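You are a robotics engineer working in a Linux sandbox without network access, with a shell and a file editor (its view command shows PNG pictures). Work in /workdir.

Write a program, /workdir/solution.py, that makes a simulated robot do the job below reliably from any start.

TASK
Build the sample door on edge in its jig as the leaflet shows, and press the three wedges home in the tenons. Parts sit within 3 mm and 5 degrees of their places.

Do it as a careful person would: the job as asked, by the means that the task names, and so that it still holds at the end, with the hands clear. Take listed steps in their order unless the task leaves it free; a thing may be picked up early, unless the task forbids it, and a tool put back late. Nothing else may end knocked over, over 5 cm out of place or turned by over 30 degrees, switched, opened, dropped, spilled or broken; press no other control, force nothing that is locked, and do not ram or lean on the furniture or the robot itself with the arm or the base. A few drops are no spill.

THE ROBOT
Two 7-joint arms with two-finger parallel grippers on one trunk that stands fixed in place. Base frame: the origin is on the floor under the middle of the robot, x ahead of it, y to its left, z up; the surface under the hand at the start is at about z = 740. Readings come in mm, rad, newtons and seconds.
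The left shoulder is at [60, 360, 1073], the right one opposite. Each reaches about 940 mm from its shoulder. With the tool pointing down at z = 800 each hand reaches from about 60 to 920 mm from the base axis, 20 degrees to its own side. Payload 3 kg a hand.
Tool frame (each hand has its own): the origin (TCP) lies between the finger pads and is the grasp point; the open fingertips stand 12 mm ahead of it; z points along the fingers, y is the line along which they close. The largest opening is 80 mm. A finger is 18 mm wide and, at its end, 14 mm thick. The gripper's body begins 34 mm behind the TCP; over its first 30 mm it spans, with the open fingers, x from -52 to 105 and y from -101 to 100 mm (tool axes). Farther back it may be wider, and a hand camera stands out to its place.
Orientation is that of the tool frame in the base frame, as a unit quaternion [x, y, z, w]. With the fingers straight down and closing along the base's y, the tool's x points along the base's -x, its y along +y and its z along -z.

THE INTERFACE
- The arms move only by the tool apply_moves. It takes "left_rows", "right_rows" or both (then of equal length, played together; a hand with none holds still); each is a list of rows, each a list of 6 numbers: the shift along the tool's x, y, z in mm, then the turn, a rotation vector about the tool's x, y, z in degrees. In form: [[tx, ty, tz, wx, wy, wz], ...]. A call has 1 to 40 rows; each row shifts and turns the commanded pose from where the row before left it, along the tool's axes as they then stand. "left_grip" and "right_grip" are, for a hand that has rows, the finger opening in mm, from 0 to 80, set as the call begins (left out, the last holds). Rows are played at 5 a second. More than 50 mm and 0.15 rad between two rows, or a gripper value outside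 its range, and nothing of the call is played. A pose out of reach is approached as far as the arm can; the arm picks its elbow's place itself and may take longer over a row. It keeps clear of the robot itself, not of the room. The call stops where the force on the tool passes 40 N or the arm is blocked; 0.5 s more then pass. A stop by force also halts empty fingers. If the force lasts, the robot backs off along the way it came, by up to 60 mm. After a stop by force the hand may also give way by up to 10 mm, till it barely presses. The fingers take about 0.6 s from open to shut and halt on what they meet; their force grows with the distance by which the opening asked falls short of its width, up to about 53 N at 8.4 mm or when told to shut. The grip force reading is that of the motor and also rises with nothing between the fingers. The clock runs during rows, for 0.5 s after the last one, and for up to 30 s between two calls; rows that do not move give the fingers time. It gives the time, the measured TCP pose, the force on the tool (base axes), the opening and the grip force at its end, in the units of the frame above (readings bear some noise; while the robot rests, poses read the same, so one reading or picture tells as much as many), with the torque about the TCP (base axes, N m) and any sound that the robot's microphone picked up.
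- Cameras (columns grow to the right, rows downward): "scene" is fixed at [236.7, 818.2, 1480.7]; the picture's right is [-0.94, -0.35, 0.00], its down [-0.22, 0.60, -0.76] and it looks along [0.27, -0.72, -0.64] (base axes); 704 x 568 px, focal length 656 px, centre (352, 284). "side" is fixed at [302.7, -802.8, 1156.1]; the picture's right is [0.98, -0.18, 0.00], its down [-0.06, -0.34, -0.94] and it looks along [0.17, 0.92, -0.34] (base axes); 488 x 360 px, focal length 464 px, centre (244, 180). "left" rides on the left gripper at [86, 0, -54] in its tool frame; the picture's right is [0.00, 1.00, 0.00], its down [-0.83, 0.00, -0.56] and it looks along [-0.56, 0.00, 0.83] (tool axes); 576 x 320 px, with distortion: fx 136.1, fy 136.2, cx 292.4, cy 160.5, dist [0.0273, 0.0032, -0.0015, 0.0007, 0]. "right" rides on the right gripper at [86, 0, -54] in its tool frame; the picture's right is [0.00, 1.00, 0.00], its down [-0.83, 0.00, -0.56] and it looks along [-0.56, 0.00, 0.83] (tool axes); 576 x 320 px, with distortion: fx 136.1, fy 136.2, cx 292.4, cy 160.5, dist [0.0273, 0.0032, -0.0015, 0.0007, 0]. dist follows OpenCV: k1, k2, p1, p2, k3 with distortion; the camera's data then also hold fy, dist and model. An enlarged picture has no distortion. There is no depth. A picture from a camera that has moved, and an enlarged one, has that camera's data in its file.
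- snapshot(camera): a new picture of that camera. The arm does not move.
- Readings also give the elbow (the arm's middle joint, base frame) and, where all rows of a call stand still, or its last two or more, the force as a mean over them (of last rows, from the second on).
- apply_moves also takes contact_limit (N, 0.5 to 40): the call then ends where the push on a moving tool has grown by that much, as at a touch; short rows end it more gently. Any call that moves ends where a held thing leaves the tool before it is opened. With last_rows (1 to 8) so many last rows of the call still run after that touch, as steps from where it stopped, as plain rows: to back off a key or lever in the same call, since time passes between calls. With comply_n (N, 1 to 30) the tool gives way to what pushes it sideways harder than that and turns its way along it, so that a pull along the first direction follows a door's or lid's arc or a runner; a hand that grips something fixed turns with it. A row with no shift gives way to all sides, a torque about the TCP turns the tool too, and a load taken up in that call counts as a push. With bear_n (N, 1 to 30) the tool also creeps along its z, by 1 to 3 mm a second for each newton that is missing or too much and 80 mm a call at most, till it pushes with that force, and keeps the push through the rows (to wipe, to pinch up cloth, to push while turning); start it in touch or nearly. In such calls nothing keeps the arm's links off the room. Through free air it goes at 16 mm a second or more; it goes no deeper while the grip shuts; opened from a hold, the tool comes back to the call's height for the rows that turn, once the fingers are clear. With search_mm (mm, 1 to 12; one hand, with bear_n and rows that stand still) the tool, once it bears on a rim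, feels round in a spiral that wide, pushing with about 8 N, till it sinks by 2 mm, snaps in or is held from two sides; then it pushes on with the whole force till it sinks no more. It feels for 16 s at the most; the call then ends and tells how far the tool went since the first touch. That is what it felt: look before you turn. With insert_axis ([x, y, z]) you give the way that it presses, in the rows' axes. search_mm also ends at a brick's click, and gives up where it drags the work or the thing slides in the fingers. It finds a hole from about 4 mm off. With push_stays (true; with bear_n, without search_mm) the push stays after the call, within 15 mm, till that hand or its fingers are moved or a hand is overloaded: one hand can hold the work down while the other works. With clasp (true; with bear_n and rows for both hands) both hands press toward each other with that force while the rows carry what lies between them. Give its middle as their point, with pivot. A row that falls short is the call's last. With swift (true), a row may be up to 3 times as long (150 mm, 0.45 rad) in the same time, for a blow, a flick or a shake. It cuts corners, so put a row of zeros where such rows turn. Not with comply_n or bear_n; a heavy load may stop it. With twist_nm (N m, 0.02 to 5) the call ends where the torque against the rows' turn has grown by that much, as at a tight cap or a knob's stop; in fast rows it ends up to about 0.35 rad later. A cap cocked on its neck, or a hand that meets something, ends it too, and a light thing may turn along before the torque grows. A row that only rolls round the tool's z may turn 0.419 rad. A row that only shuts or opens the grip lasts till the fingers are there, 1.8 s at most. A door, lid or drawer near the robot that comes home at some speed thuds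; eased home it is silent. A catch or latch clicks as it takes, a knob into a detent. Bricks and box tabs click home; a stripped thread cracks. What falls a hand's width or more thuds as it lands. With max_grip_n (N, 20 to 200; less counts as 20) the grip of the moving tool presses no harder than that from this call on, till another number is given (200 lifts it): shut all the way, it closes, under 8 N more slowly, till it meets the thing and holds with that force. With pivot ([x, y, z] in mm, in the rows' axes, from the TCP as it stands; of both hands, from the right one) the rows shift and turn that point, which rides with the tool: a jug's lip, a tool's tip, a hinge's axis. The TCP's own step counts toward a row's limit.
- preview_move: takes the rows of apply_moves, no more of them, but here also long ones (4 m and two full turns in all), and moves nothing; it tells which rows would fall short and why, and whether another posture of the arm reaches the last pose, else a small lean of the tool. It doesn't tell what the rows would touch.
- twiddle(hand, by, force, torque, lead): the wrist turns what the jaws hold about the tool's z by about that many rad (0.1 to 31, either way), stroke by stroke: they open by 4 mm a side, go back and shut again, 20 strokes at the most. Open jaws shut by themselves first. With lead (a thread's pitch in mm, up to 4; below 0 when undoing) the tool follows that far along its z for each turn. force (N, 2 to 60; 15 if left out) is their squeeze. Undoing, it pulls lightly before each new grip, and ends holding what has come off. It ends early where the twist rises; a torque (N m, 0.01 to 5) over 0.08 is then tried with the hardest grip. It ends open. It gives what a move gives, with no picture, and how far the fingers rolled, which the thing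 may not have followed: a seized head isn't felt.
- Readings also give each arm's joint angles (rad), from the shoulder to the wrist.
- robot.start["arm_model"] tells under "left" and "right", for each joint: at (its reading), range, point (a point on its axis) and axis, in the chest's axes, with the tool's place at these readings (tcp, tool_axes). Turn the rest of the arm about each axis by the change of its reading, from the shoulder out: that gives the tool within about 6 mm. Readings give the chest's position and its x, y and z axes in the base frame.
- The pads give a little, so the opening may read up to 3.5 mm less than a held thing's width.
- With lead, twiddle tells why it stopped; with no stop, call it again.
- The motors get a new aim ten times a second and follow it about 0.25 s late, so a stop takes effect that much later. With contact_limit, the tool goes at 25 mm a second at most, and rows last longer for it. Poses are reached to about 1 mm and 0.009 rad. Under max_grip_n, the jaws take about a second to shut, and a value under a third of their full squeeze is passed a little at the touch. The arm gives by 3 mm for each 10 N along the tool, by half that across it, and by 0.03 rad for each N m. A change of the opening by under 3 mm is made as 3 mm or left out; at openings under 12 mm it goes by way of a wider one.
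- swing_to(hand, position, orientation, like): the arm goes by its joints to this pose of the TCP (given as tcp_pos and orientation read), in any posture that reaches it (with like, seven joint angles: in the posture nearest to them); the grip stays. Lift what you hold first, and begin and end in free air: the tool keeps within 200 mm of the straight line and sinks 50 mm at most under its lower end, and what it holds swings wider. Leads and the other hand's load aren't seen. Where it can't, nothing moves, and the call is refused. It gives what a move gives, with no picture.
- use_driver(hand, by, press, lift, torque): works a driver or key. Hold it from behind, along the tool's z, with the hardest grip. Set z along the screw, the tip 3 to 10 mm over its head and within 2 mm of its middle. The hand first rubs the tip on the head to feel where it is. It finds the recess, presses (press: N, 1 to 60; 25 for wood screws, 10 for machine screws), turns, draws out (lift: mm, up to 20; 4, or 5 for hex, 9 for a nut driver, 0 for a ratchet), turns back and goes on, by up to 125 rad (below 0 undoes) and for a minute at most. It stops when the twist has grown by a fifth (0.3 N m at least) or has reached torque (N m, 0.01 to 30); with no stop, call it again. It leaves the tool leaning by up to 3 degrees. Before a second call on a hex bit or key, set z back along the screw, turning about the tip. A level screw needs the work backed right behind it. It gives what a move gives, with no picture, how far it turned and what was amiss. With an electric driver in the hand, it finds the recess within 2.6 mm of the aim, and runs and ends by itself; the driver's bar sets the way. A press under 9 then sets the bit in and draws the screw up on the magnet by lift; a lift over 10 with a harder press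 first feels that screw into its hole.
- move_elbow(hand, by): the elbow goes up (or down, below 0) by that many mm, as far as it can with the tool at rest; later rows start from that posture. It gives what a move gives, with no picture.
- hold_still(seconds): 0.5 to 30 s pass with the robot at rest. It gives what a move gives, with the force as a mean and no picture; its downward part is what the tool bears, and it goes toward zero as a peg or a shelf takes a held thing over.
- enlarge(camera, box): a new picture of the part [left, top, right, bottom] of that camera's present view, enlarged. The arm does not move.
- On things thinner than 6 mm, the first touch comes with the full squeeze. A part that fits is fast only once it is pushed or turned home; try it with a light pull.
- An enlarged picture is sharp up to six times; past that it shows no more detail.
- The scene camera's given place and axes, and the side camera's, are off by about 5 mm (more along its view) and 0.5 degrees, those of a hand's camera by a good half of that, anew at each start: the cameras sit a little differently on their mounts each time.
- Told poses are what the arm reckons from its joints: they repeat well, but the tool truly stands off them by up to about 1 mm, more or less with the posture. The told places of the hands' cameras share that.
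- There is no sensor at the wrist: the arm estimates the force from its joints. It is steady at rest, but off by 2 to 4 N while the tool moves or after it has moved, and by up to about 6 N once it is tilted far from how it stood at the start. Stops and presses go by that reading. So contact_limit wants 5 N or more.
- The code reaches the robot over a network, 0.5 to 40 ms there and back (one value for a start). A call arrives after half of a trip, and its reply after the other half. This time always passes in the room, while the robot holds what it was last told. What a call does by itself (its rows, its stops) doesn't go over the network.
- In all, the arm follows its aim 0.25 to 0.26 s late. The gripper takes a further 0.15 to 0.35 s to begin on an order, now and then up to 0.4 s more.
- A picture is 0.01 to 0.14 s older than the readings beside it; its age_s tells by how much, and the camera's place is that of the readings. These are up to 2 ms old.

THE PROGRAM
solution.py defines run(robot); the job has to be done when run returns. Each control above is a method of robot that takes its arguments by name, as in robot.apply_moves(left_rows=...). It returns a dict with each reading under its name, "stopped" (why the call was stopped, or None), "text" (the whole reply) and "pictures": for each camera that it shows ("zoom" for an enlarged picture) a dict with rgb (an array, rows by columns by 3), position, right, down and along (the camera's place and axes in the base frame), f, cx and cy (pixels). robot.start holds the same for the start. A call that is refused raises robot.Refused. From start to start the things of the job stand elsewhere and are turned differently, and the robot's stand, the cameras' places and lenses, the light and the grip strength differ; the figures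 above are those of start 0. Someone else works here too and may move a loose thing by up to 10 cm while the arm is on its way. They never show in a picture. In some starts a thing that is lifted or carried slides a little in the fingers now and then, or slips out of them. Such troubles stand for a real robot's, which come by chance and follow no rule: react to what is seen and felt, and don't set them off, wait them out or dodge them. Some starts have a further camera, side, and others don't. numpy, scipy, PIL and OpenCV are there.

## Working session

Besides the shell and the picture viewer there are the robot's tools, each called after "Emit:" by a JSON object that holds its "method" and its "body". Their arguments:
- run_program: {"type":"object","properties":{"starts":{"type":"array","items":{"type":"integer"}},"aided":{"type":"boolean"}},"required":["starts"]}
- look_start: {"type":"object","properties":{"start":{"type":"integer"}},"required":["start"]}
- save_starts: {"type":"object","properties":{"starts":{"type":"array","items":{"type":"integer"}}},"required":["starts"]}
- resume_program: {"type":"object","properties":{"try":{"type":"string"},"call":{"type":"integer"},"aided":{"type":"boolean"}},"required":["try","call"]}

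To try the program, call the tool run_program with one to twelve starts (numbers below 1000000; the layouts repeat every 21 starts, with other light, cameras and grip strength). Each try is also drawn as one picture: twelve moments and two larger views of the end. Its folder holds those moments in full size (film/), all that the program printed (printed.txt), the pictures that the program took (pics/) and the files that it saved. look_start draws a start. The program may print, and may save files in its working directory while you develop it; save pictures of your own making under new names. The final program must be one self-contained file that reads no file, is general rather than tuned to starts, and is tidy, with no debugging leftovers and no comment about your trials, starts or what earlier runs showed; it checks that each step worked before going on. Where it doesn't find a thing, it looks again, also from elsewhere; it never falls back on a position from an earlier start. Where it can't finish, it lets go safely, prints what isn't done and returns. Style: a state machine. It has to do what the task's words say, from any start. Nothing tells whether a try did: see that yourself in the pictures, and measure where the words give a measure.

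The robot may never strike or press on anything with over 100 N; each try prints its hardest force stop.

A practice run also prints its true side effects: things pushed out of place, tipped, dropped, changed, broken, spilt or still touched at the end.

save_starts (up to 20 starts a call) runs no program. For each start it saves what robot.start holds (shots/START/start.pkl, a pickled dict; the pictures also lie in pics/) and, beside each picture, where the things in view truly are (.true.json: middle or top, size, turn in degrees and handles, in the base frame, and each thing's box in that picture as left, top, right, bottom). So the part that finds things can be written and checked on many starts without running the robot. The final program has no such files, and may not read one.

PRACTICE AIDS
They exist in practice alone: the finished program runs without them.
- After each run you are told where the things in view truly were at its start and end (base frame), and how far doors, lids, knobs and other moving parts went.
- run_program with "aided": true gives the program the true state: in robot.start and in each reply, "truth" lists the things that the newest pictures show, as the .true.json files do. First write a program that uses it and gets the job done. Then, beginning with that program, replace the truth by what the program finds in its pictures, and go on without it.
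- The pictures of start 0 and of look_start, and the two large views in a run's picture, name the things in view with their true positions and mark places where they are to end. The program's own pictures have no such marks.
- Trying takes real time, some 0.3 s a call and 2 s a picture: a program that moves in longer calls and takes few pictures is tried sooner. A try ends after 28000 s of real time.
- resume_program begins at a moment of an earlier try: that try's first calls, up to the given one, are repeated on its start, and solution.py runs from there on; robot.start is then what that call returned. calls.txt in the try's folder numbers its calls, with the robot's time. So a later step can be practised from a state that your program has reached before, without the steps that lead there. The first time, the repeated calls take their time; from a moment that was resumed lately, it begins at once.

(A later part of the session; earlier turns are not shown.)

```bash
cd /workdir && cat src/50_finding* src/55_grasps*
```

```text
# ---------------------------------------------------------------- finding things

def plane_pixels(view, origin, step):
    """The homography from a level grid, columns along x and rows along y, to the picture."""
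    back = inverse(view.pose)
    local = np.column_stack([back[:3, 0] * step, back[:3, 1] * step, moved(back, origin)])
    return np.array([[view.f, 0, view.centre[0]], [0, view.f, view.centre[1]], [0, 0, 1]]) @ local


def on_plane(view, image, origin, step, size, free):
    """A one-channel image as it falls on a level grid; 0 outside the picture and beyond its free depths."""
    warp = plane_pixels(view, origin, step)
    depth = np.add.outer(np.arange(size[1], dtype=np.float32) * np.float32(warp[2, 1]) + np.float32(warp[2, 2]),
                         np.arange(size[0], dtype=np.float32) * np.float32(warp[2, 0]))
    image, free = (cv2.warpPerspective(each, warp, size, flags=cv2.INTER_NEAREST | cv2.WARP_INVERSE_MAP)
                   for each in (image, free))
    return image * ((depth > 25) & (depth < free))


def depths(view, boxes, coarse=4):
    """For each pixel, the depth at which the boxes begin."""
    size = view.size // coarse
    pixels = (np.stack(np.meshgrid(*map(np.arange, size)), -1).reshape(-1, 2) + 0.5) * coarse - 0.5
    rays = view.rays(pixels)
    depth = np.minimum(rays_into_boxes(view.pose[:3, 3], rays, boxes), 1e4) * (rays @ view.pose[:3, 2])
    depth = cv2.erode(depth.reshape(size[::-1]).astype(np.float32), np.ones((3, 3)))
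    return cv2.resize(depth, tuple(view.size), interpolation=cv2.INTER_NEAREST)


def colour_share(views, colour, origin, step, size, boxes=()):
    """For each cell of a level grid, the share of the views that show the colour, and their number."""
    has, seen = np.zeros((2, size[1], size[0]), np.float32)
    for view in views:
        state = on_plane(view, view.mask(colour) + 1, origin, step, size, depths(view, np.vstack([view.blockers, *boxes])))
        has += state == 3
        seen += state > 0
    return has / np.maximum(seen, 1), seen


def find_bench(views):
    """The bench's frame, from the pattern of grey fixtures on its green top, and how well it matches."""
    origin, step, size, half = np.array([-300.0, -1200.0, BENCH_HEIGHT + 18]), 5.0, (360, 480), 115
    grey = colour_share(views, "grey", origin, step, size)[0] - colour_share(views, "green", origin, step, size)[0]
    best = (-np.inf, None)
    for yaw in np.arange(-40, 41, 2):
        pattern = np.zeros((2 * half + 1,) * 2, np.float32)
        patches = [(block(-200, 120, -430, 460, 0, 0), -1)] + [
            (moved(pose, SHAPES[name].corners), 2) for name, pose in FIXTURES.items()]
        for corners, value in patches:
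            cells = np.rint(moved(turn(Z, yaw), corners)[:, :2] / step + half).astype(np.int32)
            cv2.fillConvexPoly(pattern, cv2.convexHull(cells), value)
        match = cv2.filter2D(grey, -1, pattern / np.abs(pattern).sum(), borderType=cv2.BORDER_CONSTANT)
        _, score, _, (i, j) = cv2.minMaxLoc(match)
        if score > best[0]:
            best = score, shift(origin[0] + i * step, origin[1] + j * step, BENCH_HEIGHT) @ turn(Z, yaw)
    return best[1], best[0]


def posed_points(poses, points):
    return points.astype(np.float32) @ poses[:, :3, :3].transpose(0, 2, 1) + poses[:, None, :3, 3]


def climb(score, poses, spread, keep, rounds=24):
    """Improve poses by random twists of a shrinking spread, dropping the worst.  Returns the best first."""
    chance, poses = np.random.default_rng(0), np.array(poses, np.float32)
    values = score(poses)
    for count, scale in zip(np.geomspace(min(len(poses), 12 * keep), keep, rounds), np.geomspace(1, 0.12, rounds)):
        order = np.argsort(-values)[:int(count)]
        poses, values = poses[order], values[order]
        twists = chance.normal(0, scale * spread, (len(poses) * 8, 6)) * (chance.random((len(poses) * 8, 6)) < 0.5)
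        steps = np.tile(np.eye(4, dtype=np.float32), (len(twists), 1, 1))
        steps[:, :3, :3], steps[:, :3, 3] = Rotation.from_rotvec(twists[:, 3:]).as_matrix(), twists[:, :3]
        trials = poses[:, None] @ steps.reshape(-1, 8, 4, 4)
        tried = score(trials.reshape(-1, 4, 4)).reshape(-1, 8)
        better = tried.max(1) > values
        poses[better], values[better] = trials[better, tried.argmax(1)[better]], tried.max(1)[better]
    order = np.argsort(-values)
    return poses[order].astype(float), values[order]


def find_leaflet(views, bench):
    """The leaflet's pose, from its white sheet against the green top, and how well it matches."""
    across = np.linspace(-200, 200, 11)
    groups = [([(0.57 * z, y, z) for y in across for z in (5, 14)], "white"),
              ([(0.57 * z, y, z) for y in across for z in (40, 80, 140)], "white"),
              ([(x, y, 0) for y in across for x in (-5, -20)], "green")]
    for side, (y, colour) in itertools.product((-1, 1), ((203, "white"), (217, "green"))):
        groups.append(([(0.57 * z, side * y, z) for z in (0, 8, 16, 25, 40, 60)], colour))

    def score(poses):
        total = 0
        for points, colour in groups:
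            points = posed_points(poses, np.array(points))
            votes = {"white": 0.5, "green": 0.5}
            for view in views:
                pixels, depth = view.project(points)
                for name in votes:
                    votes[name] += (view.holds(pixels, depth) & (view.coloured(name, pixels) == 1)).sum(1)
            total += np.log(0.1 + votes[colour] / sum(votes.values())) / len(groups)
        return np.exp(total) - 0.1

    seeds = [bench @ shift(x, y) @ turn(Z, yaw) for x, y, yaw
             in itertools.product(range(60, 260, 15), range(-200, 201, 20), range(-18, 19, 6))]
    poses, values = climb(score, seeds, np.array([8, 15, 0, 0, 0, 0.05]), 4, 12)
    return poses[0], values[0]


class Hull:
    """The room over the bench that looks like one colour from all sides and that no known thing explains."""

    STEP, HEIGHT = 3.5, 180.0

    def __init__(self, views, colour, area, known):
        self.views, self.low = views, area.min(0)
        size = np.ceil(np.r_[(area.max(0) - self.low)[:2], self.HEIGHT] / self.STEP).astype(int)
        self.low[2] += self.STEP / 2
        self.against, has = np.zeros((2, *size[::-1]), np.uint8)
        boxes = [thing.boxes() for thing in known]
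        for view in views:
            free, state = depths(view, np.vstack([view.blockers, *boxes])), view.mask(colour) + 1
            for k in range(size[2]):
                plane = self.low + k * self.STEP * Z, self.STEP, tuple(size[:2])
                seen = on_plane(view, state, *plane, free)
                has[k] += seen == 3
                self.against[k] += seen == 1
        self.cells = np.nonzero((has >= 2) & (self.against <= (has >= 4)))
        self.points = self.low + np.column_stack(self.cells[::-1]) * self.STEP
        self.votes = np.zeros((len(views), len(self.points)), bool)
        for view, votes in zip(views, self.votes):
            pixels, depth = view.project(self.points)
            votes[:] = view.holds(pixels, depth) & (view.coloured(colour, pixels) == 1)
        self.solid = np.zeros(self.against.shape, bool)
        self.fresh, self.field = None, None
        self.explain([thing for thing in known if thing.shape.colour == colour], known)

    def explain(self, things, solids):
        """Give the pixels that show these things no more say, and keep the search out of the solids."""
        for view, votes in zip(self.views, self.votes):
            if things and votes.any():
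                boxes, eye = np.vstack([thing.boxes() for thing in things]), view.pose[:3, 3]
                boxes[:, 3:6] += 1.5
                votes[votes] = np.isinf(rays_into_boxes(eye, unit(self.points[votes] - eye), boxes))
        for box in (box for thing in solids for box in thing.boxes()):
            axes = box[6:].reshape(3, 3)
            reach = np.abs(axes) @ box[3:6]
            low, high = (np.clip((box[:3] + side * reach - self.low) / self.STEP + 0.5, 0, self.solid.shape[::-1])
                         .astype(int) for side in (-1, 1))
            window = tuple(slice(a, b) for a, b in zip(low[::-1], high[::-1]))
            places = self.low + np.moveaxis(np.mgrid[window][::-1], 0, -1) * self.STEP
            self.solid[window] |= (np.abs((places - box[:3]) @ axes) < box[3:6] - 1).all(-1)
        self.fresh = np.minimum(self.votes.sum(0), 4) / 4 * ~self.solid[self.cells]
        field = np.zeros(self.solid.shape, np.float32)
        field[self.cells] = self.fresh
        field -= np.where(self.solid, 1, 0.4 * np.minimum(self.against, 2))
        self.field = np.pad(ndimage.gaussian_filter(field, 0.6), 1, constant_values=-0.8)

    def values(self, poses, points):
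        cells = (posed_points(poses, points) - self.low.astype(np.float32)) / self.STEP + 1.5
        i, j, k = np.moveaxis(np.clip(cells.astype(int), 0, np.array(self.field.shape[::-1]) - 1), -1, 0)
        return self.field[k, j, i]

    def guesses(self, shape, count):
        """Up to so many different poses in which the shape fills the hull well."""
        chance, size = np.random.default_rng(0), shape.high - shape.low
        weights = self.fresh ** 2
        if weights.sum() < 5:
            return []
        a, b = self.points[chance.choice(len(weights), (2, 300000), p=weights / weights.sum())]
        length = np.linalg.norm(b - a, axis=1)
        pairs = np.flatnonzero((length > 0.4 * size.max()) & (length < size.max())
                               & (np.abs(b - a)[:, 2] < 0.9 * length))[:6000]
        if not len(pairs):
            return []
        along = unit(b - a)[pairs]
        side = unit(np.cross(Z, along))
        side = np.where(chance.random((len(pairs), 1)) < 0.5, side, np.cross(along, side))
        seeds = np.tile(np.eye(4), (len(pairs), 1, 1))
        seeds[:, :3, :3] = np.roll(np.stack([along, side, np.cross(along, side)], -1), size.argmax(), -1)
        seeds[:, :3, 3] = (a + b)[pairs] / 2
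        spread = np.r_[size / 25 + 2, np.where(size == size.max(), 0.3, 14 / size.max())]
        inner, shell = shape.lattice(-2.5), shape.lattice(7.0)
        shell = shell[shape.outside(shell) > 6]
        poses, values = climb(lambda trials: self.values(trials, inner).mean(1)
                              - 0.7 * np.maximum(self.values(trials, shell), 0).mean(1), seeds, spread, 40)
        found = []
        for pose, value in zip(poses, values):
            if value > max(0.05, 0.5 * values[0]) and all(apart(pose, other)[0] > 15 for other in found):
                found.append(pose)
        return found[:count]


def showing(views, thing):
    """The views that hold a good part of the thing."""
    points = moved(thing.pose, thing.shape.points[::4])
    return [view for view in views if view.holds(*view.project(points)).mean() > 0.15]


def place_exactly(views, thing, others, reaches=(5.0, 1.5), spread=FREE):
    """Fit one thing.  Returns the support of each of its visible edge points."""
    return supports(fit(showing(views, thing), [thing], {thing: (thing.pose, spread)}, others, reaches)[0], thing)


def quality(support):
    return support.sum() / (len(support) + 15)


def evidence(support):
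    """Edges that are there speak for a guess, missing ones against it."""
    return (support - 0.35).sum()


def variants(names, pose):
    """The things of these kinds, each way round, whose bodies have the same outline in that pose."""
    middle = shift(*SHAPES[names[0]].boxes[0, :3])
    return [Thing(name, SHAPES[name], pose @ middle @ flip @ inverse(middle))
            for name in names for flip in SHAPES[name].flips]


def pick_out(hull, names, known):
    """The best thing of one of these like-sized kinds in the hull, and how well it is borne out."""
    shape = SHAPES[names[0]]
    long = (shape.high - shape.low).argmax()
    best = (None, 0.0)
    for guess in hull.guesses(shape, 5):
        others = [thing for thing in known if box_gaps(thing.boxes(), moved_boxes(guess, shape.boxes)).min() < 60]
        level = np.degrees(np.arctan2(guess[2, long - 1], guess[2, long - 2]))
        trials = [Thing(names[0], shape, guess @ turn(np.eye(3)[long], level + roll)) for roll in range(0, 180, 30)]
        rough = max(trials, key=lambda thing: quality(place_exactly(hull.views, thing, others, (7.0, 4.0, 2.0))))
        fits = [(thing, place_exactly(hull.views, thing, others, (3.0, 1.5))) for thing in variants(names, rough.pose)]
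        thing, support = max(fits, key=lambda pair: evidence(pair[1]) * (1 + 0.08 * pair[0].pose[2, 2]))
        value = quality(support) * np.clip(0.6 + hull.values(thing.pose[None], shape.lattice(-2.5)).mean(), 0, 1)
        if value > best[1]:
            best = thing, value
        if value > 0.66:
            break
    return best


def levelled(pose):
    """The pose with its most upright axis set exactly upright, if it nearly is."""
    axis = pose[:3, np.abs(pose[2, :3]).argmax()]
    swing = np.cross(axis * np.sign(axis[2]), Z)
    return frame(rotation(swing) @ pose[:3, :3], pose[:3, 3]) if np.linalg.norm(swing) < 0.2 else pose


def groove_darkness(views, rail, side):
    """How much darker than its lips the middle of one narrow side of a rail looks, as a log ratio."""
    seen = Thing("lock rail", SHAPES["lock rail"], rail.pose)
    value = quality(place_exactly(views, seen, (), (6.0, 3.0, 1.2), np.array([3, 3, 3, 0.02, 0.02, 0.02])))
    ratios = []
    for view, z in itertools.product(views, range(-62, 45, 3)):
        points = moved(seen.pose, [(18 * side, y, z) for y in (-8, 8, -3.3, 0, 3.3)])
        pixels, depth = view.project(points)
        if view.holds(pixels, depth, 2).all() and view.unhidden(points, ()).all():
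            light = np.log([cv2.getRectSubPix(view.rgb, (3, 3), tuple(pixel)).mean() + 3 for pixel in pixels])
            ratios.append(light[:2].min() - np.sort(light[2:])[:2].mean())
    note(f"groove side {side} q {value:.2f} n {len(ratios)} dark {np.percentile(ratios, (20, 50, 80)) if ratios else 0}", views=views, things=[seen])
    if value < 0.3 or len(ratios) < 6:
        raise Trouble("the rail's side cannot be made out")
    return np.median(ratios)


def in_slots(views, poses, names, known):
    """The things of these kinds that stand in the slots of a rack."""
    trials, found = [Thing(names[0], SHAPES[names[0]], pose) for pose in poses], []
    top = trials[0].shape.lattice(-2.5)
    for trial in trials:
        points, votes = moved(trial.pose, top[top[:, 2] > 0]), {name: [] for name in names}
        for view in views:
            pixels, depth = view.project(points)
            seen = view.holds(pixels, depth)
            if seen.any():
                seen &= view.unhidden(points, [other for other in trials + known if other is not trial])
                for name in names:
                    votes[name] += list(view.coloured(SHAPES[name].colour, pixels[seen]))
        share, name = max((sum(votes[name]) / (len(votes[name]) + 2), name) for name in names)
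        note(f"slot {name} {share:.2f}")
        if share > 0.45:
            found.append(Thing(name, SHAPES[name], trial.pose))
    for thing in found:
        place_exactly(views, thing, found + known, (3.0, 1.2), np.array([0.7, 0.7, 0.5, 0.02, 0.01, 0.01]))
    return found

# ---------------------------------------------------------------- grasps

# Where the fingers may pinch each family of parts: closing axis, width, places.
STILE_SITES = [(x, 0, 0) for x in (0, -20, 20, -45, 45, -70, 70, -95, 95, -115, 115, -148, 148)]
RAIL_SITES, TENON_SITES = [(0, 0, z) for z in (-57, -35, -10, 15, 38)], [(0, 0, 61), (0, 0, -80)]
SITES = {"stile": [(Y, 22, STILE_SITES + [(x, 0, 9) for x, _, _ in STILE_SITES]), (Z, 36, STILE_SITES)],
         "rail": [(X, 36, RAIL_SITES), (Y, 22, RAIL_SITES), (Y, 9, TENON_SITES), (X, 22, TENON_SITES)],
         "board": [(Y, 9, [(x, 0, z) for x in (0, -8, 8, -16, 16, -24, 24, -40, 40) for z in (-13, 13)]),
                   (Z, 43.4, [(x, 0, 0) for x in (0, -20, 20, -40, 40)])],
         "wedge": [(Y, 8.6, [(0, 0, z) for z in (11, 0, -9)]), (X, 13.9, [(0, 0, 11)])]}
PAD = np.array([(x, 0, z) for x in np.linspace(-7.5, 7.5, 5) for z in np.linspace(-3.5, 10.5, 5)])
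PAD_MIDDLE = 3.5


def along_z(poses, distance):
    return offset(poses, poses[..., :3, 2] * distance)


class Grasps:
    """Tool poses in a part's frame before and after the fingers shut, widths, and costs for weak holds.

    The two poses differ where the hand comes rolled, so that the fingers turn the part to lie flat on them.
    """

    def __init__(self, poses, holds, widths, costs):
        self.poses, self.holds, self.widths, self.costs = poses, holds, widths, costs

    def __getitem__(self, index):
        return Grasps(self.poses[index], self.holds[index], self.widths[index], self.costs[index])


def pad_shares(shape, poses, axis, width):
    """How much of the worse pad lies on the part."""
    points, closing = posed_points(poses, PAD), poses[:, None, :3, 1]
    shares = []
    for side in (1, -1):
        way = (side * width / 2 - points @ axis) / (closing @ axis)
        inside = shape.outside((points + way[..., None] * closing).reshape(-1, 3)) < 0
        shares.append(inside.reshape(len(poses), -1).mean(1))
    return np.min(shares, axis=0)


@functools.cache
def grasps_of(name, rolls=(0,)):
    shape, sets = SHAPES[name], []
    for (axis, width, places), roll in itertools.product(SITES[family(name)], rolls):
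        across = np.roll(axis, 1)
        turns = np.array([frame(np.column_stack([np.cross(side * axis, across), side * axis, across])) @ turn(Y, angle)
                          @ shift(z=-PAD_MIDDLE - back) for side in (1, -1) for angle in range(0, 360, 15)
                          for back in ((0, 3.5, 7) if roll == 0 else (0, 2, 4, 6, 8))])
        holds, poses = (np.vstack([shift(*place) @ turn(shape.length_axis, angle) @ turns for place in places])
                        for angle in (0, roll))
        share = pad_shares(shape, poses, axis, width - (6.0 if name == "wedge" else 2.0))
        boxes = moved_boxes(holds, hand_boxes(width + 6))
        good = ((share > 0.23) & (least_gaps(boxes[:, :len(FINGERS)], shape.boxes) > 0.9)
                & (least_gaps(boxes[:, len(FINGERS):], shape.boxes) > 4))
        lever = np.linalg.norm(holds[:, :3, 3], axis=1) * (0.016 if family(name) == "stile" else 0.006)
        costs = lever ** 2 + 2.5 * (1 - share) ** 2 + abs(roll) / 10
        sets.append((poses[good], holds[good], np.full(good.sum(), width + 0.3 * abs(roll)), costs[good]))
    return Grasps(*map(np.concatenate, zip(*sets)))


def way_in(tools):
    """Unit vectors along which the open hand comes to a grasp: along its fingers and from above."""
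    closing = tools[..., :3, 1]
    return unit(unit(closing * closing[..., 2:] - Z) + tools[..., :3, 2])


def free_grasps(pose, grasps, obstacles):
    """For each grasp of a part that lies in that pose: its cost, infinite if blocked, and the opening to come with."""
    tools = pose @ grasps.poses
    costs, openings = np.full(len(tools), np.inf), np.zeros(len(tools))
    left = np.flatnonzero(tools[:, 2, 2] < -0.1)
    for play, need, cost in ((13, 4, 0), (7, 3, 0.5), (3.5, 1.5, 1.5), (1.2, 0.4, 4)):
        opening = np.minimum(grasps.widths[left] + 2 * play, 80)
        boxes = moved_boxes(tools[left], hand_boxes(opening))
        body = least_gaps(boxes[:, len(FINGERS):], obstacles, 15)
        fingers = least_gaps(boxes[:, :len(FINGERS)], obstacles, 5)
        free = (body > 3) & (fingers > min(need, 1.5))
        for back in (15, 35, 60):
            before = offset(tools[left[free]], -back * way_in(tools[left[free]]))
            free[free] = least_gaps(moved_boxes(before, hand_boxes(opening[free])), obstacles, 5) > need
        costs[left[free]] = (cost + 0.1 * (15 - body) + 0.1 * (5 - fingers))[free]
        openings[left[free]] = opening[free]
        left = left[~free & (body > 3)]
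    return costs + grasps.costs + 1.5 * (1 + tools[:, 2, 2]), openings
```

```bash
cd /workdir && cat src/60_cell*
```

```text
# ---------------------------------------------------------------- the robot in its workplace

STATIONS = ({"left": (((-230, 90, 330), (-30, 40)), ((80, 380, 310), (60, 200)), ((-200, 430, 330), (-20, 330))),
             "right": (((-20, -40, 350), (20, -20)), ((60, -300, 320), (20, -60)), ((-220, -330, 330), (-60, -200)))},
            {"left": (((90, 100, 340), (60, 0)), ((-60, 280, 330), (0, 300)), ((160, 450, 340), (150, 330))),
             "right": (((-250, -120, 330), (-80, 0)), ((110, -150, 350), (70, -60)), ((-40, -430, 330), (0, -300)))})


class Cell:
    """The robot, the things round it and the plain means to move and look among them."""

    def __init__(self, robot):
        self.robot, self.reply = robot, robot.start
        self.arms = [Arm(name, robot.start) for name in ("left", "right")]
        self.bench, self.things = None, []

    def other(self, arm):
        return self.arms[arm is self.arms[0]]

    def take(self, reply):
        self.reply = reply
        for arm in self.arms:
            arm.read(reply)
            if arm.held:
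                arm.held.pose = arm.tool @ arm.grip
        return reply["stopped"]

    def room(self, skip=()):
        """Boxes round the furniture and round all things but the skipped and the held ones."""
        if self.bench is None:
            return np.array([as_box(block(0, 1500, -1500, 1500, 0, BENCH_HEIGHT + 60))])
        held = [arm.held for arm in self.arms]
        return np.vstack([moved_boxes(self.bench, SURROUNDINGS)]
                         + [thing.boxes() for thing in self.things if thing not in skip and thing not in held])

    def room_for(self, arm, skip=()):
        """What the arm has to keep clear of once the other one rests."""
        other = self.other(arm)
        return np.vstack([self.room(skip), other.boxes(other.rest, other.rest_joints), arm.base_box()])

    def obstacles(self, arm, skip=()):
        other = self.other(arm)
        load = [other.held.boxes()] if other.held and other.held not in (*skip, arm.held) else []
        return np.vstack([self.room(skip), other.boxes(), arm.base_box(), *load])

    # -- moving

    @staticmethod
    def rows(poses):
        twists = [to_twist(inverse(a) @ b) for a, b in zip(poses, poses[1:])]
        return [[*map(float, twist[:3]), *map(float, np.degrees(twist[3:]))] for twist in twists]

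    def follow(self, arm, poses, **options):
        """Take the tool through the poses.  Returns why it stopped, or None."""
        rows = self.rows([arm.tool, *poses])
        for first in range(0, len(rows), 40):
            stopped = self.take(self.robot.apply_moves(**{arm.name + "_rows": rows[first:first + 40]}, **options))
            if stopped:
                return stopped
        return None

    def straight(self, arm, tool, step=20.0, **options):
        return self.follow(arm, between(arm.tool, tool, step, step / 4), **options)

    def set_grip(self, arm, opening, **options):
        return self.follow(arm, [arm.tool], **{arm.name + "_grip": float(opening)}, **options)

    def travel(self, arm, tool):
        """Go round all obstacles to a pose in free air."""
        joints, strain = arm.postures(tool)
        if not np.isfinite(strain[0]):
            raise Trouble(f"the {arm.name} hand cannot reach its next place")
        path = arm.route(joints[0], self.obstacles(arm))
        if path is None and not self.other(arm).held and self.park(self.other(arm)):
            path = arm.route(joints[0], self.obstacles(arm))
        if path is None:
            raise Trouble(f"the {arm.name} hand finds no free way")
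        poses = [arm.tool]
        for pose, following in zip(path, path[1:]):
            distance, angle = apart(poses[-1], following)
            if distance > (30 if arm.held else 42) or angle > 7.5 or len(poses) == 1:
                poses += between(poses[-1], pose, 45, 8)
        stopped = self.follow(arm, poses[1:] + between(poses[-1], tool, 15, 4))
        if stopped:
            raise Trouble(f"the {arm.name} hand was stopped on its way: {stopped}")
        distance, angle = apart(arm.tool, tool)
        if distance > 8 or angle > 3:
            raise Trouble(f"the {arm.name} hand fell short of its place")
        if distance > 1.5 or angle > 0.6:
            self.straight(arm, tool)

    def park(self, arm):
        """Send an arm to its resting place.  False if it is there already."""
        if apart(arm.tool, arm.rest)[0] < 10:
            return False
        self.travel(arm, arm.rest)
        return True

    # -- looking

    def shoot(self, arm, points, fineness, most=4):
        """Enlarged pictures that cover the points at about that many mm a pixel."""
        camera = arm.camera
        local = moved(inverse(arm.tool @ arm.mount @ camera.pose), points)
        pixels = camera.pixels(local)
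        inside = (local[:, 2] > 25) & (pixels > 0).all(1) & (pixels < camera.size * (1, 0.9)).all(1)
        if not inside.any():
            return []
        pixels, depth = pixels[inside], np.median(local[inside, 2])
        low, high = pixels.min(0) - 4, pixels.max(0) + 4
        zoom = np.clip(depth / camera.lens[0, 0] / fineness, 1, 6)
        while True:
            counts = np.ceil((high - low) * zoom / camera.size - 0.02).astype(int)
            cells = np.unique(((pixels - low) / (high - low) * counts).astype(int), axis=0)
            if len(cells) <= most:
                break
            zoom *= 0.93
        half = camera.size / np.clip((camera.size * counts / (high - low)).min(), 1, 6) / 2
        blockers = np.vstack([moved_boxes(arm.tool, hand_boxes(arm.opening)), self.other(arm).boxes()])
        blockers = np.delete(blockers, [11, 12], 0)     # the camera itself and its stalk
        station, views = Posed(), []
        for cell in cells:
            middle = np.clip(low + (cell + 0.5) * (high - low) / counts, half, camera.size - half)
            box = np.rint([*(middle - half), *(middle + half)]).astype(int).tolist()
            views.append(View(self.robot.enlarge(camera=arm.name, box=box)["pictures"]["zoom"],
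                              camera, station, blockers))
        return views

    def viewpoints(self, arm, target, eyes):
        """Tool poses with the camera at one of the eyes and the target well in its picture, and their costs."""
        turns = np.array([(turn(Z, yaw) @ turn(Y, pitch) @ turn(X, roll) @ DOWN)[:3, :3] for yaw, pitch, roll
                          in itertools.product(range(0, 360, 20), (-30, -15, 0, 15, 30), (-20, 0, 20))])
        tools, costs = [], []
        for eye, cost in eyes:
            sight = (target - eye) @ (turns @ arm.mount[:3, :3])
            across, down = (sight[:, :2] / np.maximum(sight[:, 2:], 1)).T
            for i in np.flatnonzero((np.abs(across) < 0.7) & (down > -0.7) & (down < 0.05)):
                tools.append(frame(turns[i], eye - turns[i] @ arm.mount[:3, 3]))
                costs.append(cost + across[i] ** 2 + 2 * (down[i] + 0.3) ** 2 + 2 * (1 + turns[i, 2, 2]))
        return np.array(tools).reshape(-1, 4, 4), np.array(costs)

    def aim(self, arm, target, eyes, wanted=None, hiding=(), keep_off=()):
        """Bring the camera to the best of the eyes, [(place, cost)], from which it sees the wanted points."""
        tools, costs = self.viewpoints(arm, target, eyes)
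        if not len(tools):
            return False
        joints, strain = arm.postures(tools)
        costs = costs + strain + 0.25 * np.abs(joints - arm.joints).max(1)
        obstacles, ranked = np.vstack([self.obstacles(arm), *keep_off]), []
        hiding = np.vstack([self.other(arm).boxes(), *hiding])
        for i in np.argsort(costs)[:400]:
            if not np.isfinite(costs[i]) or len(ranked) > 2 and costs[i] > min(ranked)[0]:
                break
            if arm.gaps(tools[i], obstacles, None, arm.load(), joints[i])[0] > 22:
                hidden = 0.0
                if wanted is not None:
                    eye = (tools[i] @ arm.mount)[:3, 3]
                    boxes = np.vstack([hiding, moved_boxes(tools[i], hand_boxes(arm.opening)[:7])])
                    hidden = np.mean(rays_into_boxes(eye, unit(wanted - eye), boxes)
                                     < np.linalg.norm(wanted - eye, axis=1) - 3)
                ranked.append((costs[i] + 4 * hidden, i))
        for _, i in sorted(ranked)[:3]:
            if arm.route(joints[i], self.obstacles(arm)) is not None:
                self.travel(arm, tools[i])
                return True
        return False

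    def thing(self, name):
        return next(thing for thing in self.things if thing.name == name)

    def area_points(self, area=WORK_AREA):
        low, high = area.min(0), area.max(0)
        return moved(self.bench, [(x, y, 15) for x in np.arange(low[0], high[0], 30)
                                  for y in np.arange(low[1], high[1], 30)])

    def first_look(self):
        """Find the bench, its fixtures and the leaflet from high above."""
        ground = np.array([(x, y, BENCH_HEIGHT) for x in range(250, 1151, 50) for y in range(-650, 651, 50)])
        for arm in self.arms:
            self.straight(arm, raised(arm.tool, max(0, BENCH_HEIGHT + 400 - arm.tool[2, 3])), 35)
        views = []
        for x, y in ((470, 230), (560, 380), (380, 330)):
            for arm in self.arms:
                self.travel(arm, shift(x, y * arm.side, BENCH_HEIGHT + 400) @ turn(Y, -15) @ DOWN)
            for arm in self.arms:
                new = self.shoot(arm, ground, 1.8, 4)
                arm.camera.balance([view.rgb for view in new])
                views += new
            bench, match = find_bench(views)
            leaflet, leaflet_match = find_leaflet(views, bench)
            note(f"bench {match:.2f} {bench[:3, 3].round()} leaflet {leaflet_match:.2f} {leaflet[:3, 3].round()}")
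            if match > 0.4 and leaflet_match > 0.7:
                self.bench = bench
                self.things = [Thing(name, SHAPES[name], bench @ pose) for name, pose in FIXTURES.items()]
                self.things.append(Thing("leaflet", SHAPES["leaflet"], leaflet))
                return views
        raise Trouble("the jig was not found")

    def survey(self, stations):
        """Pictures of the whole work area from each arm's stations, given as eye and target on the bench."""
        views, area = [], self.area_points()
        for arm in self.arms:
            self.park(self.other(arm))
            for eye, target in stations[arm.name]:
                eye, target = moved(self.bench, [eye, (*target, 0)])
                eyes = [(eye + (dx, 0, dz), (abs(dx) + dz) / 100) for dx in (0, -70, 70, -140) for dz in (0, 70)]
                if self.aim(arm, target, eyes):
                    near = np.linalg.norm((area - (eye + target) / 2)[:, :2], axis=1) < 430
                    views += self.shoot(arm, area[near], 1.0, 4)
        return views

    def calibrate(self, views):
        """Fit the fixtures, the leaflet and the cameras' mounts to the views."""
        priors = {thing: (thing.pose, np.array([6, 6, 2, 0.002, 0.002, 0.02])) for thing in self.things}
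        priors.update({arm.camera: (np.eye(4), MOUNT_ERROR) for arm in self.arms})
        fit(views, self.things, {**priors, **station_priors(views)}, (), (9.0, 4.0, 1.5))
        self.bench = self.thing("jig").pose @ inverse(FIXTURES["jig"])

    def close_look(self, arm, things, middle, radius, fineness=0.3, most=3):
        """Pictures of as much of the things as lies within the radius of the middle."""
        points = np.vstack([moved(thing.pose, thing.shape.points) for thing in things])
        return self.shoot(arm, points[np.linalg.norm(points - middle, axis=1) < radius], fineness, most)

    def arm_error(self, views, references):
        """Maps true poses to the poses that the arm tells where it took the views."""
        view = views[0]
        fit(views, references, {view.station: (np.eye(4), 2 * ARM_ERROR)}, self.things, (4.0, 2.0, 1.0))
        error = view.told @ view.camera.pose @ inverse(view.pose)
        view.station.pose = np.eye(4)
        return error
```

```bash
cd /workdir && cat src/70_hands*
```

```text
# ---------------------------------------------------------------- taking, passing on and setting down

ROLLS = (-18, -12, -6, 6, 12, 18)
STAND_OFF = 60.0
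IN_HAND = np.array([4.0, 1.5, 4.0, 0.02, 0.1, 0.02])


class Lost(Trouble):
    """A thing is not where it was thought to be."""


class Pick:
    """A way for one arm to take one thing."""

    def __init__(self, cost, arm, thing, grasp, opening):
        self.cost, self.arm, self.thing, self.grasp, self.opening = cost, arm, thing, grasp, opening


class Hands(Cell):
    def pick_costs(self, arm, thing, grasps, extra=()):
        obstacles = np.vstack([self.room_for(arm, [thing]), *extra])
        costs, openings = free_grasps(thing.pose, grasps, obstacles)
        return arm.reach_costs(thing.pose @ grasps.poses, costs, obstacles), openings

    def plan_pick(self, thing, onward=None, extra=()):
        """The best way to take the thing, or None.  onward(arm, grasps) gives the cost of what follows."""
        best = None
        for rolls in ((0,), ROLLS):
            grasps = grasps_of(thing.name, rolls)
            for arm in self.arms:
                costs, openings = self.pick_costs(arm, thing, grasps, extra)
                free = np.flatnonzero(np.isfinite(costs))
                if len(free):
                    totals = costs[free] + (onward(arm, grasps[free]) if onward else 0)
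                    totals += 2 * thing.failures.get(arm.name, 0) * np.random.default_rng(0).random(len(free))
                    i = free[totals.argmin()]
                    if best is None or totals.min() < best[0]:
                        best = totals.min(), Pick(costs[i], arm, thing, grasps[i], openings[i])
            if best and best[1].cost < 2.5:
                break

    def covered(self, thing, others):
        """True if one of the others lies on the thing."""
        others = [other.boxes() for other in others if other is not thing]
        lifted = moved_boxes(raised(np.tile(thing.pose, (3, 1, 1)), (4, 10, 20)), thing.shape.boxes)
        return bool(others) and least_gaps(lifted, np.vstack(others)).min() < -1.5

    def confirm(self, arm, thing):
        """Look at the thing from close by and put its pose right."""
        near = [other for other in self.things if other is not thing and other.loose
                and box_gaps(other.boxes(), thing.boxes(), 90).min() < 90]
        views = self.close_look(arm, [thing] + near, arm.tool[:3, 3] + 60 * arm.tool[:3, 2], 190, 0.45)
        spread = np.array([3, 3, 3, 0.03, 0.03, 0.03])
        trials = [Thing(thing.name, thing.shape, pose) for pose in (thing.pose, levelled(thing.pose))]
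        others = [other for other in self.things if other is not thing]
        value, best = max((quality(place_exactly(views, trial, others, (6.0, 3.0, 1.2), spread)), i)
                          for i, trial in enumerate(trials))
        note(f"confirm {thing.name} q {value:.2f} moved {np.round(apart(thing.pose, trials[best].pose), 1)}", views=views, things=[trials[best]] + near)
        if value < 0.4:
            raise Lost(f"the {thing.name} is not where it was")
        thing.pose = trials[best].pose
        for other in near:
            support = place_exactly(views, Thing(other.name, other.shape, other.pose),
                                    [each for each in self.things if each is not other], (3.0, 1.5), spread / 2)
            if len(support) > 60 and support.mean() < 0.25:
                raise Lost(f"the {other.name} is not where it was")

    def close_on(self, arm, thing, tool, way, grasp):
        """Go in along the way, shut the fingers and check the width of what they hold."""
        start = arm.tool
        self.straight(arm, offset(tool, -22 * way))
        if self.straight(arm, tool, 8, contact_limit=8):
            self.straight(arm, start)
            raise Lost(f"the fingers met something beside the {thing.name}")
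        self.set_grip(arm, 0)
        if not grasp.widths - 11 < arm.opening < grasp.widths + 2.5 or arm.opening < 3:
            self.set_grip(arm, min(80, max(arm.opening, grasp.widths) + 8))
            self.straight(arm, start)
            raise Lost(f"the fingers did not get the {thing.name}")
        grip = inverse(arm.tool) @ thing.pose @ grasp.poses @ inverse(grasp.holds)
        arm.held, arm.grip = thing, offset(grip, (inverse(grasp.holds)[1, 3] - grip[1, 3]) * Y)

    def lift(self, arm, height=70.0):
        """Take the hand up, by the freest of a few straight ways."""
        obstacles, ways = self.obstacles(arm), [Z, -way_in(arm.tool)]
        ways += [unit(Z + 0.4 * rotation(angle * Z) @ X) for angle in np.arange(8) * np.pi / 4]

        def freedom(way):
            tools = np.array([offset(arm.tool, way * distance) for distance in (8, 20, 40, height)])
            if not arm.solve(tools[-1], arm.joints)[1][0]:
                return -np.inf
            return np.minimum(arm.gaps(tools, obstacles, None, arm.load()), 3).sum() + way[2]

        way, start = max(ways, key=freedom), arm.tool
        stopped = self.straight(arm, offset(start, 20 * way), 10, contact_limit=15)
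        stopped = stopped or self.straight(arm, offset(start, height * way))
        if stopped:
            raise Lost(f"the {arm.name} hand was stopped as it rose: {stopped}")

    def take_up(self, pick):
        arm, thing = pick.arm, pick.thing
        self.park(self.other(arm))
        self.set_grip(arm, pick.opening)
        tool = thing.pose @ pick.grasp.poses
        self.travel(arm, offset(tool, -STAND_OFF * way_in(tool)))
        self.confirm(arm, thing)
        tool = thing.pose @ pick.grasp.poses
        if arm.gaps(tool, self.obstacles(arm, [thing]))[0] < -0.3:
            return False
        thing.failures[arm.name] = thing.failures.get(arm.name, 0) + 1
        self.close_on(arm, thing, tool, way_in(tool), pick.grasp)
        self.lift(arm)
        self.measure_grip(arm)
        thing.failures = {}
        return True

    def measure_grip(self, arm, views=None):
        """Find how the held part lies in the fingers, also after it has slid."""
        thing = arm.held
        if arm.opening < 3:
            raise Lost(f"the {thing.name} has left the fingers")
        views = views or self.close_look(arm, [thing], arm.tool[:3, 3], 200)
        others = [other for other in self.things if other is not thing]
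        spread = np.abs(np.kron(np.eye(2), arm.grip[:3, :3].T)) @ IN_HAND
        slides = [(0, 0, 0)] + sorted(itertools.product((-16, -8, 0, 8, 16), (0, 8), range(-30, 31, 6)),
                                      key=lambda slide: np.abs(slide).sum())[1:]
        best = (0.0, None)
        for x, z, angle in slides:
            trial = Thing(thing.name, thing.shape, arm.tool @ shift(x, 0, z) @ turn(Y, angle) @ arm.grip)
            value = quality(place_exactly(views, trial, others, (5.0, 2.0, 1.0), spread))
            best = max(best, (value, trial.pose), key=lambda pair: pair[0])
            if best[0] > 0.55:
                break
        note(f"grip {thing.name} q {best[0]:.2f} after {(x, z, angle)} opening {arm.opening} change {to_twist(inverse(arm.tool) @ best[1] @ inverse(arm.grip)) * [1, 1, 1, 57, 57, 57] if best[0] else 0}", views=views, things=[Thing(thing.name, thing.shape, best[1] if best[0] else thing.pose)])
        if best[0] < 0.3:
            raise Trouble(f"the {thing.name} cannot be made out in the fingers")
        thing.pose, arm.grip = best[1], inverse(arm.tool) @ best[1]

    def let_go(self, arm, play=9.0):
        """Open the fingers as far as there is room and take the hand away."""
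        thing, arm.held = arm.held, None
        openings = np.minimum(arm.opening + 2 * np.array([play, 6, 4]), 80)
        gaps = arm.gaps([arm.tool] * 3, self.obstacles(arm, [thing]), openings)
        self.set_grip(arm, openings[np.argmax(np.minimum(gaps, 1))])
        stopped = self.straight(arm, offset(arm.tool, -STAND_OFF * way_in(arm.tool)), 12)
        if stopped:
            raise Lost(f"the {arm.name} hand caught on its way back: {stopped}")

    # -- from hand to hand

    def meet(self, holder, others, costs):
        """Bring the held part to where the free hand reaches one of these tool poses, given in the part's frame.

        Both hands go there; returns the index of the pose.
        """
        partner, chance, count = self.other(holder), np.random.default_rng(0), 30000
        parts = np.tile(np.eye(4), (count, 1, 1))
        parts[:, :3, :3] = Rotation.random(count, random_state=0).as_matrix()
        parts[:, :3, 3] = chance.uniform((-150, -200, 150), (0, 200, 360), (count, 3)) + (self.bench[0, 3], 0, BENCH_HEIGHT)
        parts[:len(others)] = holder.held.pose
        which = np.arange(count) % len(others)
        tools = {holder: parts @ inverse(holder.grip), partner: parts @ others[which]}
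        total = costs[which] + (parts[:, 2, 3] - BENCH_HEIGHT) / 250
        guess = total.copy()
        for arm, tool in tools.items():
            wrist = tool[:, :3, 3] - 215 * tool[:, :3, 2]
            guess += (np.linalg.norm(tool[:, :3, 2] - unit((0.3, -0.6 * arm.side, -0.7)), axis=1) ** 2
                      + ((np.linalg.norm(wrist - arm.pivots[0], axis=1) - 520) / 170) ** 2)
        guess[:len(others)] = -1
        kept, joints = np.argsort(guess)[:900], {}
        total = total[kept]
        for arm in self.arms:
            joints[arm], strain = arm.postures(tools[arm][kept])
            total += strain + 0.4 * np.abs(joints[arm] - arm.joints).max(1)
        room = np.vstack([self.room(), holder.base_box(), partner.base_box()])
        for k in np.argsort(total)[:min(250, np.isfinite(total).sum())]:
            i = kept[k]
            held = holder.boxes(tools[holder][i], joints[holder][k])
            links = partner.link_boxes(joints[partner][k])[0]
            if (holder.gaps(tools[holder][i], room, None, holder.load(), joints[holder][k])[0] > 45
                    and holder.gaps(along_z(tools[holder][i], -STAND_OFF), room)[0] > 20
                    and partner.gaps(tools[partner][i], room, None, None, joints[partner][k])[0] > 30
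                    and box_gaps(links, held).min() > 25
                    and partner.gaps(tools[partner][i], held[-4:])[0] > 25):
                note(f"meet cost {total[k]:.1f} at {parts[i, :3, 3]} stay {i < len(others)}")
                if i >= len(others):
                    if holder.gaps(tools[holder][i], partner.boxes(), None, holder.load(), joints[holder][k])[0] < 30:
                        self.park(partner)
                    self.travel(holder, tools[holder][i])
                self.travel(partner, holder.held.pose @ others[which[i]])
                return which[i]
        raise Trouble("the hands find no place to meet")

    @staticmethod
    def beside(hold, width, grasps):
        """The gap between a hand that holds a part and another that comes to each of the grasps."""
        holding = np.vstack([moved_boxes(along_z(hold, -back), hand_boxes(width + 18)) for back in (0, 30, 60)])
        return np.min([least_gaps(moved_boxes(along_z(grasps.holds, -back), hand_boxes(grasps.widths + 22)), holding, 25)
                       for back in (0, 30, 60)], axis=0)

    def pass_on(self, giver, grasps, costs):
        """Hand the held part to the other hand, which takes it with one of the cheapest of these grasps."""
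        taker, thing = self.other(giver), giver.held
        best = np.argsort(costs)[:min(6, (costs < costs.min() + 1.5).sum())]
        self.set_grip(taker, min(80, grasps.widths[best].max() + 22))
        grasp = grasps[best[self.meet(giver, along_z(grasps.holds[best], -STAND_OFF), costs[best])]]
        self.set_grip(taker, min(80, grasp.widths + 22))
        views = self.close_look(taker, [thing], thing.pose[:3, 3], 200, 0.4, 2)
        seen = Thing(thing.name, thing.shape, thing.pose)
        others = [other for other in self.things if other is not thing]
        value = quality(place_exactly(views, seen, others, (7.0, 3.0, 1.2), np.array([3, 3, 3, 0.02, 0.02, 0.02])))
        note(f"pass_on q {value:.2f} moved {np.round(apart(seen.pose, thing.pose), 1)}", views=views, things=[seen])
        if value < 0.35:
            self.measure_grip(giver)
            return
        tool = seen.pose @ grasp.holds
        self.close_on(taker, seen, tool, tool[:3, 2], grasp)
        taker.held, giver.held = thing, None
        self.set_grip(giver, min(80, giver.opening + 20))
        if self.straight(giver, along_z(giver.tool, -STAND_OFF - 20), 12):
            raise Trouble(f"the {giver.name} hand caught on the {thing.name}")
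        self.park(giver)
        self.measure_grip(taker)

    def identify(self, holder):
        """Tell a held rail's kind, and which way its groove faces, from a look at each narrow side."""
        thing, looker, grooved = holder.held, self.other(holder), []
        hand = moved_boxes(inverse(holder.grip), hand_boxes(holder.opening))
        for side in (1, -1):
            strip = np.array([(19 * side, 0, z) for z in range(-65, 50, 10)])
            poses, hidden = [], []
            for rise, aside, roll in itertools.product((-40, 0, 40), (-20, 0, 20), range(0, 360, 60)):
                pose = (shift(18 * side, 0, -10) @ turn(Z, aside + 90 * (1 - side)) @ turn(Y, rise - 90) @ turn(Z, roll)
                        @ shift(z=-190) @ shift(*-looker.mount[:3, 3]))
                eye = (pose @ looker.mount)[:3, 3]
                if least_gaps(moved_boxes(pose[None], hand_boxes(looker.opening)), hand)[0] > 30:
                    poses.append(pose)
                    hidden.append(np.isfinite(rays_into_boxes(eye, unit(strip - eye), hand)).mean())
            self.meet(holder, np.array(poses), 5 * np.array(hidden))
            views = self.close_look(looker, [thing], thing.pose[:3, 3], 200, 0.3, 1)
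            grooved.append(groove_darkness(views, thing, side) > 0.25)
        if not any(grooved):
            raise Trouble("no groove is seen on the rail")
        thing.name = "lock rail" if all(grooved) else "end rail"
        thing.shape, thing.sure = SHAPES[thing.name], True
        if not grooved[0]:
            holder.grip = holder.grip @ turn(Z, 180)
            thing.pose = holder.tool @ holder.grip

    # -- making room

    def easy_grasps(self, thing):
        """A few grasps at the middle and the ends of the part, from above as it lies."""
        grasps = grasps_of(thing.name)
        upright = np.flatnonzero((thing.pose @ grasps.poses)[:, 2, 2] < -0.97)
        return grasps[upright[np.argsort(grasps.costs[upright])]]

    def ease(self, poses, grasps, obstacles):
        """For each pose of a part, the room (up to 12 mm) that its freest grasp has, less where it is hard to reach."""
        tools = (poses[:, None] @ grasps.poses).reshape(-1, 4, 4)
        boxes = moved_boxes(tools, np.tile(hand_boxes(grasps.widths + 16), (len(poses), 1, 1)))
        lowest = obstacles[:, 2] < BENCH_HEIGHT
        room = np.minimum(least_gaps(boxes, obstacles[~lowest], 12), least_gaps(boxes, obstacles[lowest], 12) * 10)
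        reach = np.min([np.abs(np.linalg.norm((tools[:, :3, 3] - arm.pivots[0])[:, :2], axis=1) - 550)
                        for arm in self.arms], axis=0)
        return (room - np.maximum(reach - 190, 0) / 4).reshape(len(poses), -1).max(1)

    def on_bench(self, points, margin):
        local = moved(inverse(self.bench), points)[..., :2]
        return ((local > np.maximum(BENCH_TOP[0], WORK_AREA[0])[:2] + margin)
                & (local < BENCH_TOP[-1, :2] - margin)).all(-1)

    def plan_drag(self, thing, extra):
        """The cheapest way to slide a lying part, by the fingertips on its back, to where it can be grasped."""
        box = thing.boxes()[0]
        axes, along = box[6:].reshape(3, 3), thing.pose[:3, :3] @ thing.shape.length_axis
        top = box[:3] + Z * (np.abs(axes[2]) @ box[3:6])
        if np.abs(axes[2]).max() < 0.99 or abs(along[2]) > 0.1:
            return None
        obstacles = self.room([thing])
        moves = np.array([shift(*(top + (x, y, 0))) @ turn(Z, yaw) @ shift(*-top) for x, y, yaw in itertools.product(
            range(-120, 121, 12), (0, -12, 12, -30, 30, -55, 55, -85, 85, -120, 120, -170, 170), range(-45, 46, 9))])
        sizes = np.array([distance + 1.5 * angle for distance, angle in (apart(move @ thing.pose, thing.pose) for move in moves)])
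        lifted = raised(thing.pose, 2.5)
        least = min(box_gaps(thing.boxes(lifted), obstacles).min(), 2) - 0.5
        left = np.flatnonzero(self.on_bench((moves @ thing.pose)[:, :3, 3], 45)
                              & (least_gaps(thing.boxes(moves @ lifted), obstacles, 5) > 1.5))
        paths = np.array([between(lifted, move @ lifted, 1e9, 1e9, 8) for move in moves[left]]).reshape(-1, 4, 4)
        left = left[least_gaps(thing.boxes(paths), obstacles, 5).reshape(-1, 8).min(1) > least]
        grasps = self.easy_grasps(thing)
        grasps = grasps[np.unique(np.c_[(grasps.poses[:, :3, 3] @ thing.shape.length_axis).round(), grasps.poses[:, :3, 0].round()],
                                  axis=0, return_index=True)[1]]
        ease = self.ease(np.concatenate([moves[left] @ thing.pose, thing.pose[None]]), grasps, np.vstack([obstacles, *extra]))
        gain = ease[:-1] - ease[-1] - sizes[left] / 25
        opening = float(np.clip(2 * box[3:6].max() - 45, 0, 75))
        presses = [frame(np.column_stack([np.cross(side * unit(along * (1, 1, 0)), -Z), side * unit(along * (1, 1, 0)), -Z]), top)
                   @ turn(Y, tilt) @ shift(9 * np.sign(tilt), 0, -12) for tilt in (0, -15, 15, -30, 30) for side in (1, -1)]
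        for k in np.argsort(-gain)[:min(30, (gain > 0).sum())]:
            options = []
            for arm, press in itertools.product(self.arms, presses):
                tools = np.array([raised(press, 40), press, *between(press, moves[left[k]] @ press, 1e9, 1e9, 4)])
                room = self.room_for(arm, [thing])
                if arm.gaps(tools, room, opening).min() > 3:
                    options.append((arm.reach_costs(tools, 4 * (1 + tools[:, 2, 2]), room).max(), arm, press))
            cost, arm, press = min(options, key=lambda option: option[0], default=(np.inf, None, None))
            if np.isfinite(cost):
                note(f"drag {thing.name} by {(moves[left[k]] @ thing.pose - thing.pose)[:3, 3]} {apart(moves[left[k]], np.eye(4))[1]:.0f} deg ease {ease[-1]:.1f} -> {ease[k]:.1f} {arm.name} cost {cost:.1f}")
                return arm, thing, inverse(thing.pose) @ press, opening, moves[left[k]] @ thing.pose
        return None

    def drag(self, arm, thing, press, opening, goal):
        self.park(self.other(arm))
        self.set_grip(arm, opening)
        self.travel(arm, raised(thing.pose @ press, STAND_OFF))
        self.confirm(arm, thing)
        self.straight(arm, raised(thing.pose @ press, 12))
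        touched = self.straight(arm, raised(thing.pose @ press, -4), 3, contact_limit=5)
        if touched:
            end = goal @ press
            end[2, 3] = arm.tool[2, 3]
            self.straight(arm, end, 7, bear_n=7, insert_axis=(-arm.tool[2, :3]).tolist())
            thing.pose = goal
        self.lift(arm, 50)

    def plan_parking(self, arm, extra):
        """A tool pose that sets the held part down where it can be taken again although the extra boxes stand."""
        thing, obstacles = arm.held, self.room_for(arm)
        faces = {"stile": [np.eye(4)], "rail": [turn(axis, angle) for axis in (X, Y) for angle in (90, -90)]}
        spots = [moved(self.bench, (x, y, 0)) for x in range(-215, 320, 25) for y in range(-480, 450, 30)]
        best = (np.inf, None)
        for face in faces.get(family(thing.name), [turn(X, 90), turn(X, -90)]):
            face = raised(face, -moved(face, thing.shape.corners)[:, 2].min())
            if (face @ inverse(arm.grip))[2, 2] > -0.2:
                continue
            turns = np.array([turn(Z, yaw) @ face for yaw in range(0, 360, 15)])
            poses = offset(np.tile(turns, (len(spots), 1, 1)), np.repeat(spots, len(turns), 0))
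            poses = poses[self.on_bench(posed_points(poses, thing.shape.corners), 8).all(1)]
            clear = least_gaps(thing.boxes(poses), obstacles[obstacles[:, 2] > BENCH_HEIGHT], 30)
            poses, clear = poses[clear > 12], clear[clear > 12]
            costs = np.linalg.norm(poses[:, :3, 3] - thing.pose[:3, 3], axis=1) / 300 + (30 - clear) / 12
            poses, costs = poses[np.argsort(costs)[:1500]], np.sort(costs)[:1500]
            grasps = self.easy_grasps(Thing(thing.name, thing.shape, face))
            again = grasps[np.flatnonzero(np.linalg.norm(grasps.poses[:, :3, 3], axis=1) < 50)[:12]]
            costs += np.where(self.ease(poses, again, np.vstack([self.room(), *extra])) > 7, 0, np.inf)
            tools = poses @ inverse(arm.grip)
            costs += np.where(arm.gaps(tools, obstacles, min(80, arm.opening + 14)) > 0.3, 0, np.inf)
            costs += np.degrees(np.arccos(np.clip((tools[:, :3, 0] @ arm.tool[:3, 0]), -1, 1))) / 150
            costs = arm.reach_costs(tools, costs, obstacles)
            if len(costs) and costs.min() < best[0]:
                best = costs.min(), tools[costs.argmin()]
        return best[1]

    def set_down(self, arm, tool):
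        self.park(self.other(arm))
        self.travel(arm, raised(tool, 45))
        self.straight(arm, raised(tool, 12))
        self.straight(arm, raised(tool, -3), 4, contact_limit=6)
        self.let_go(arm)
```

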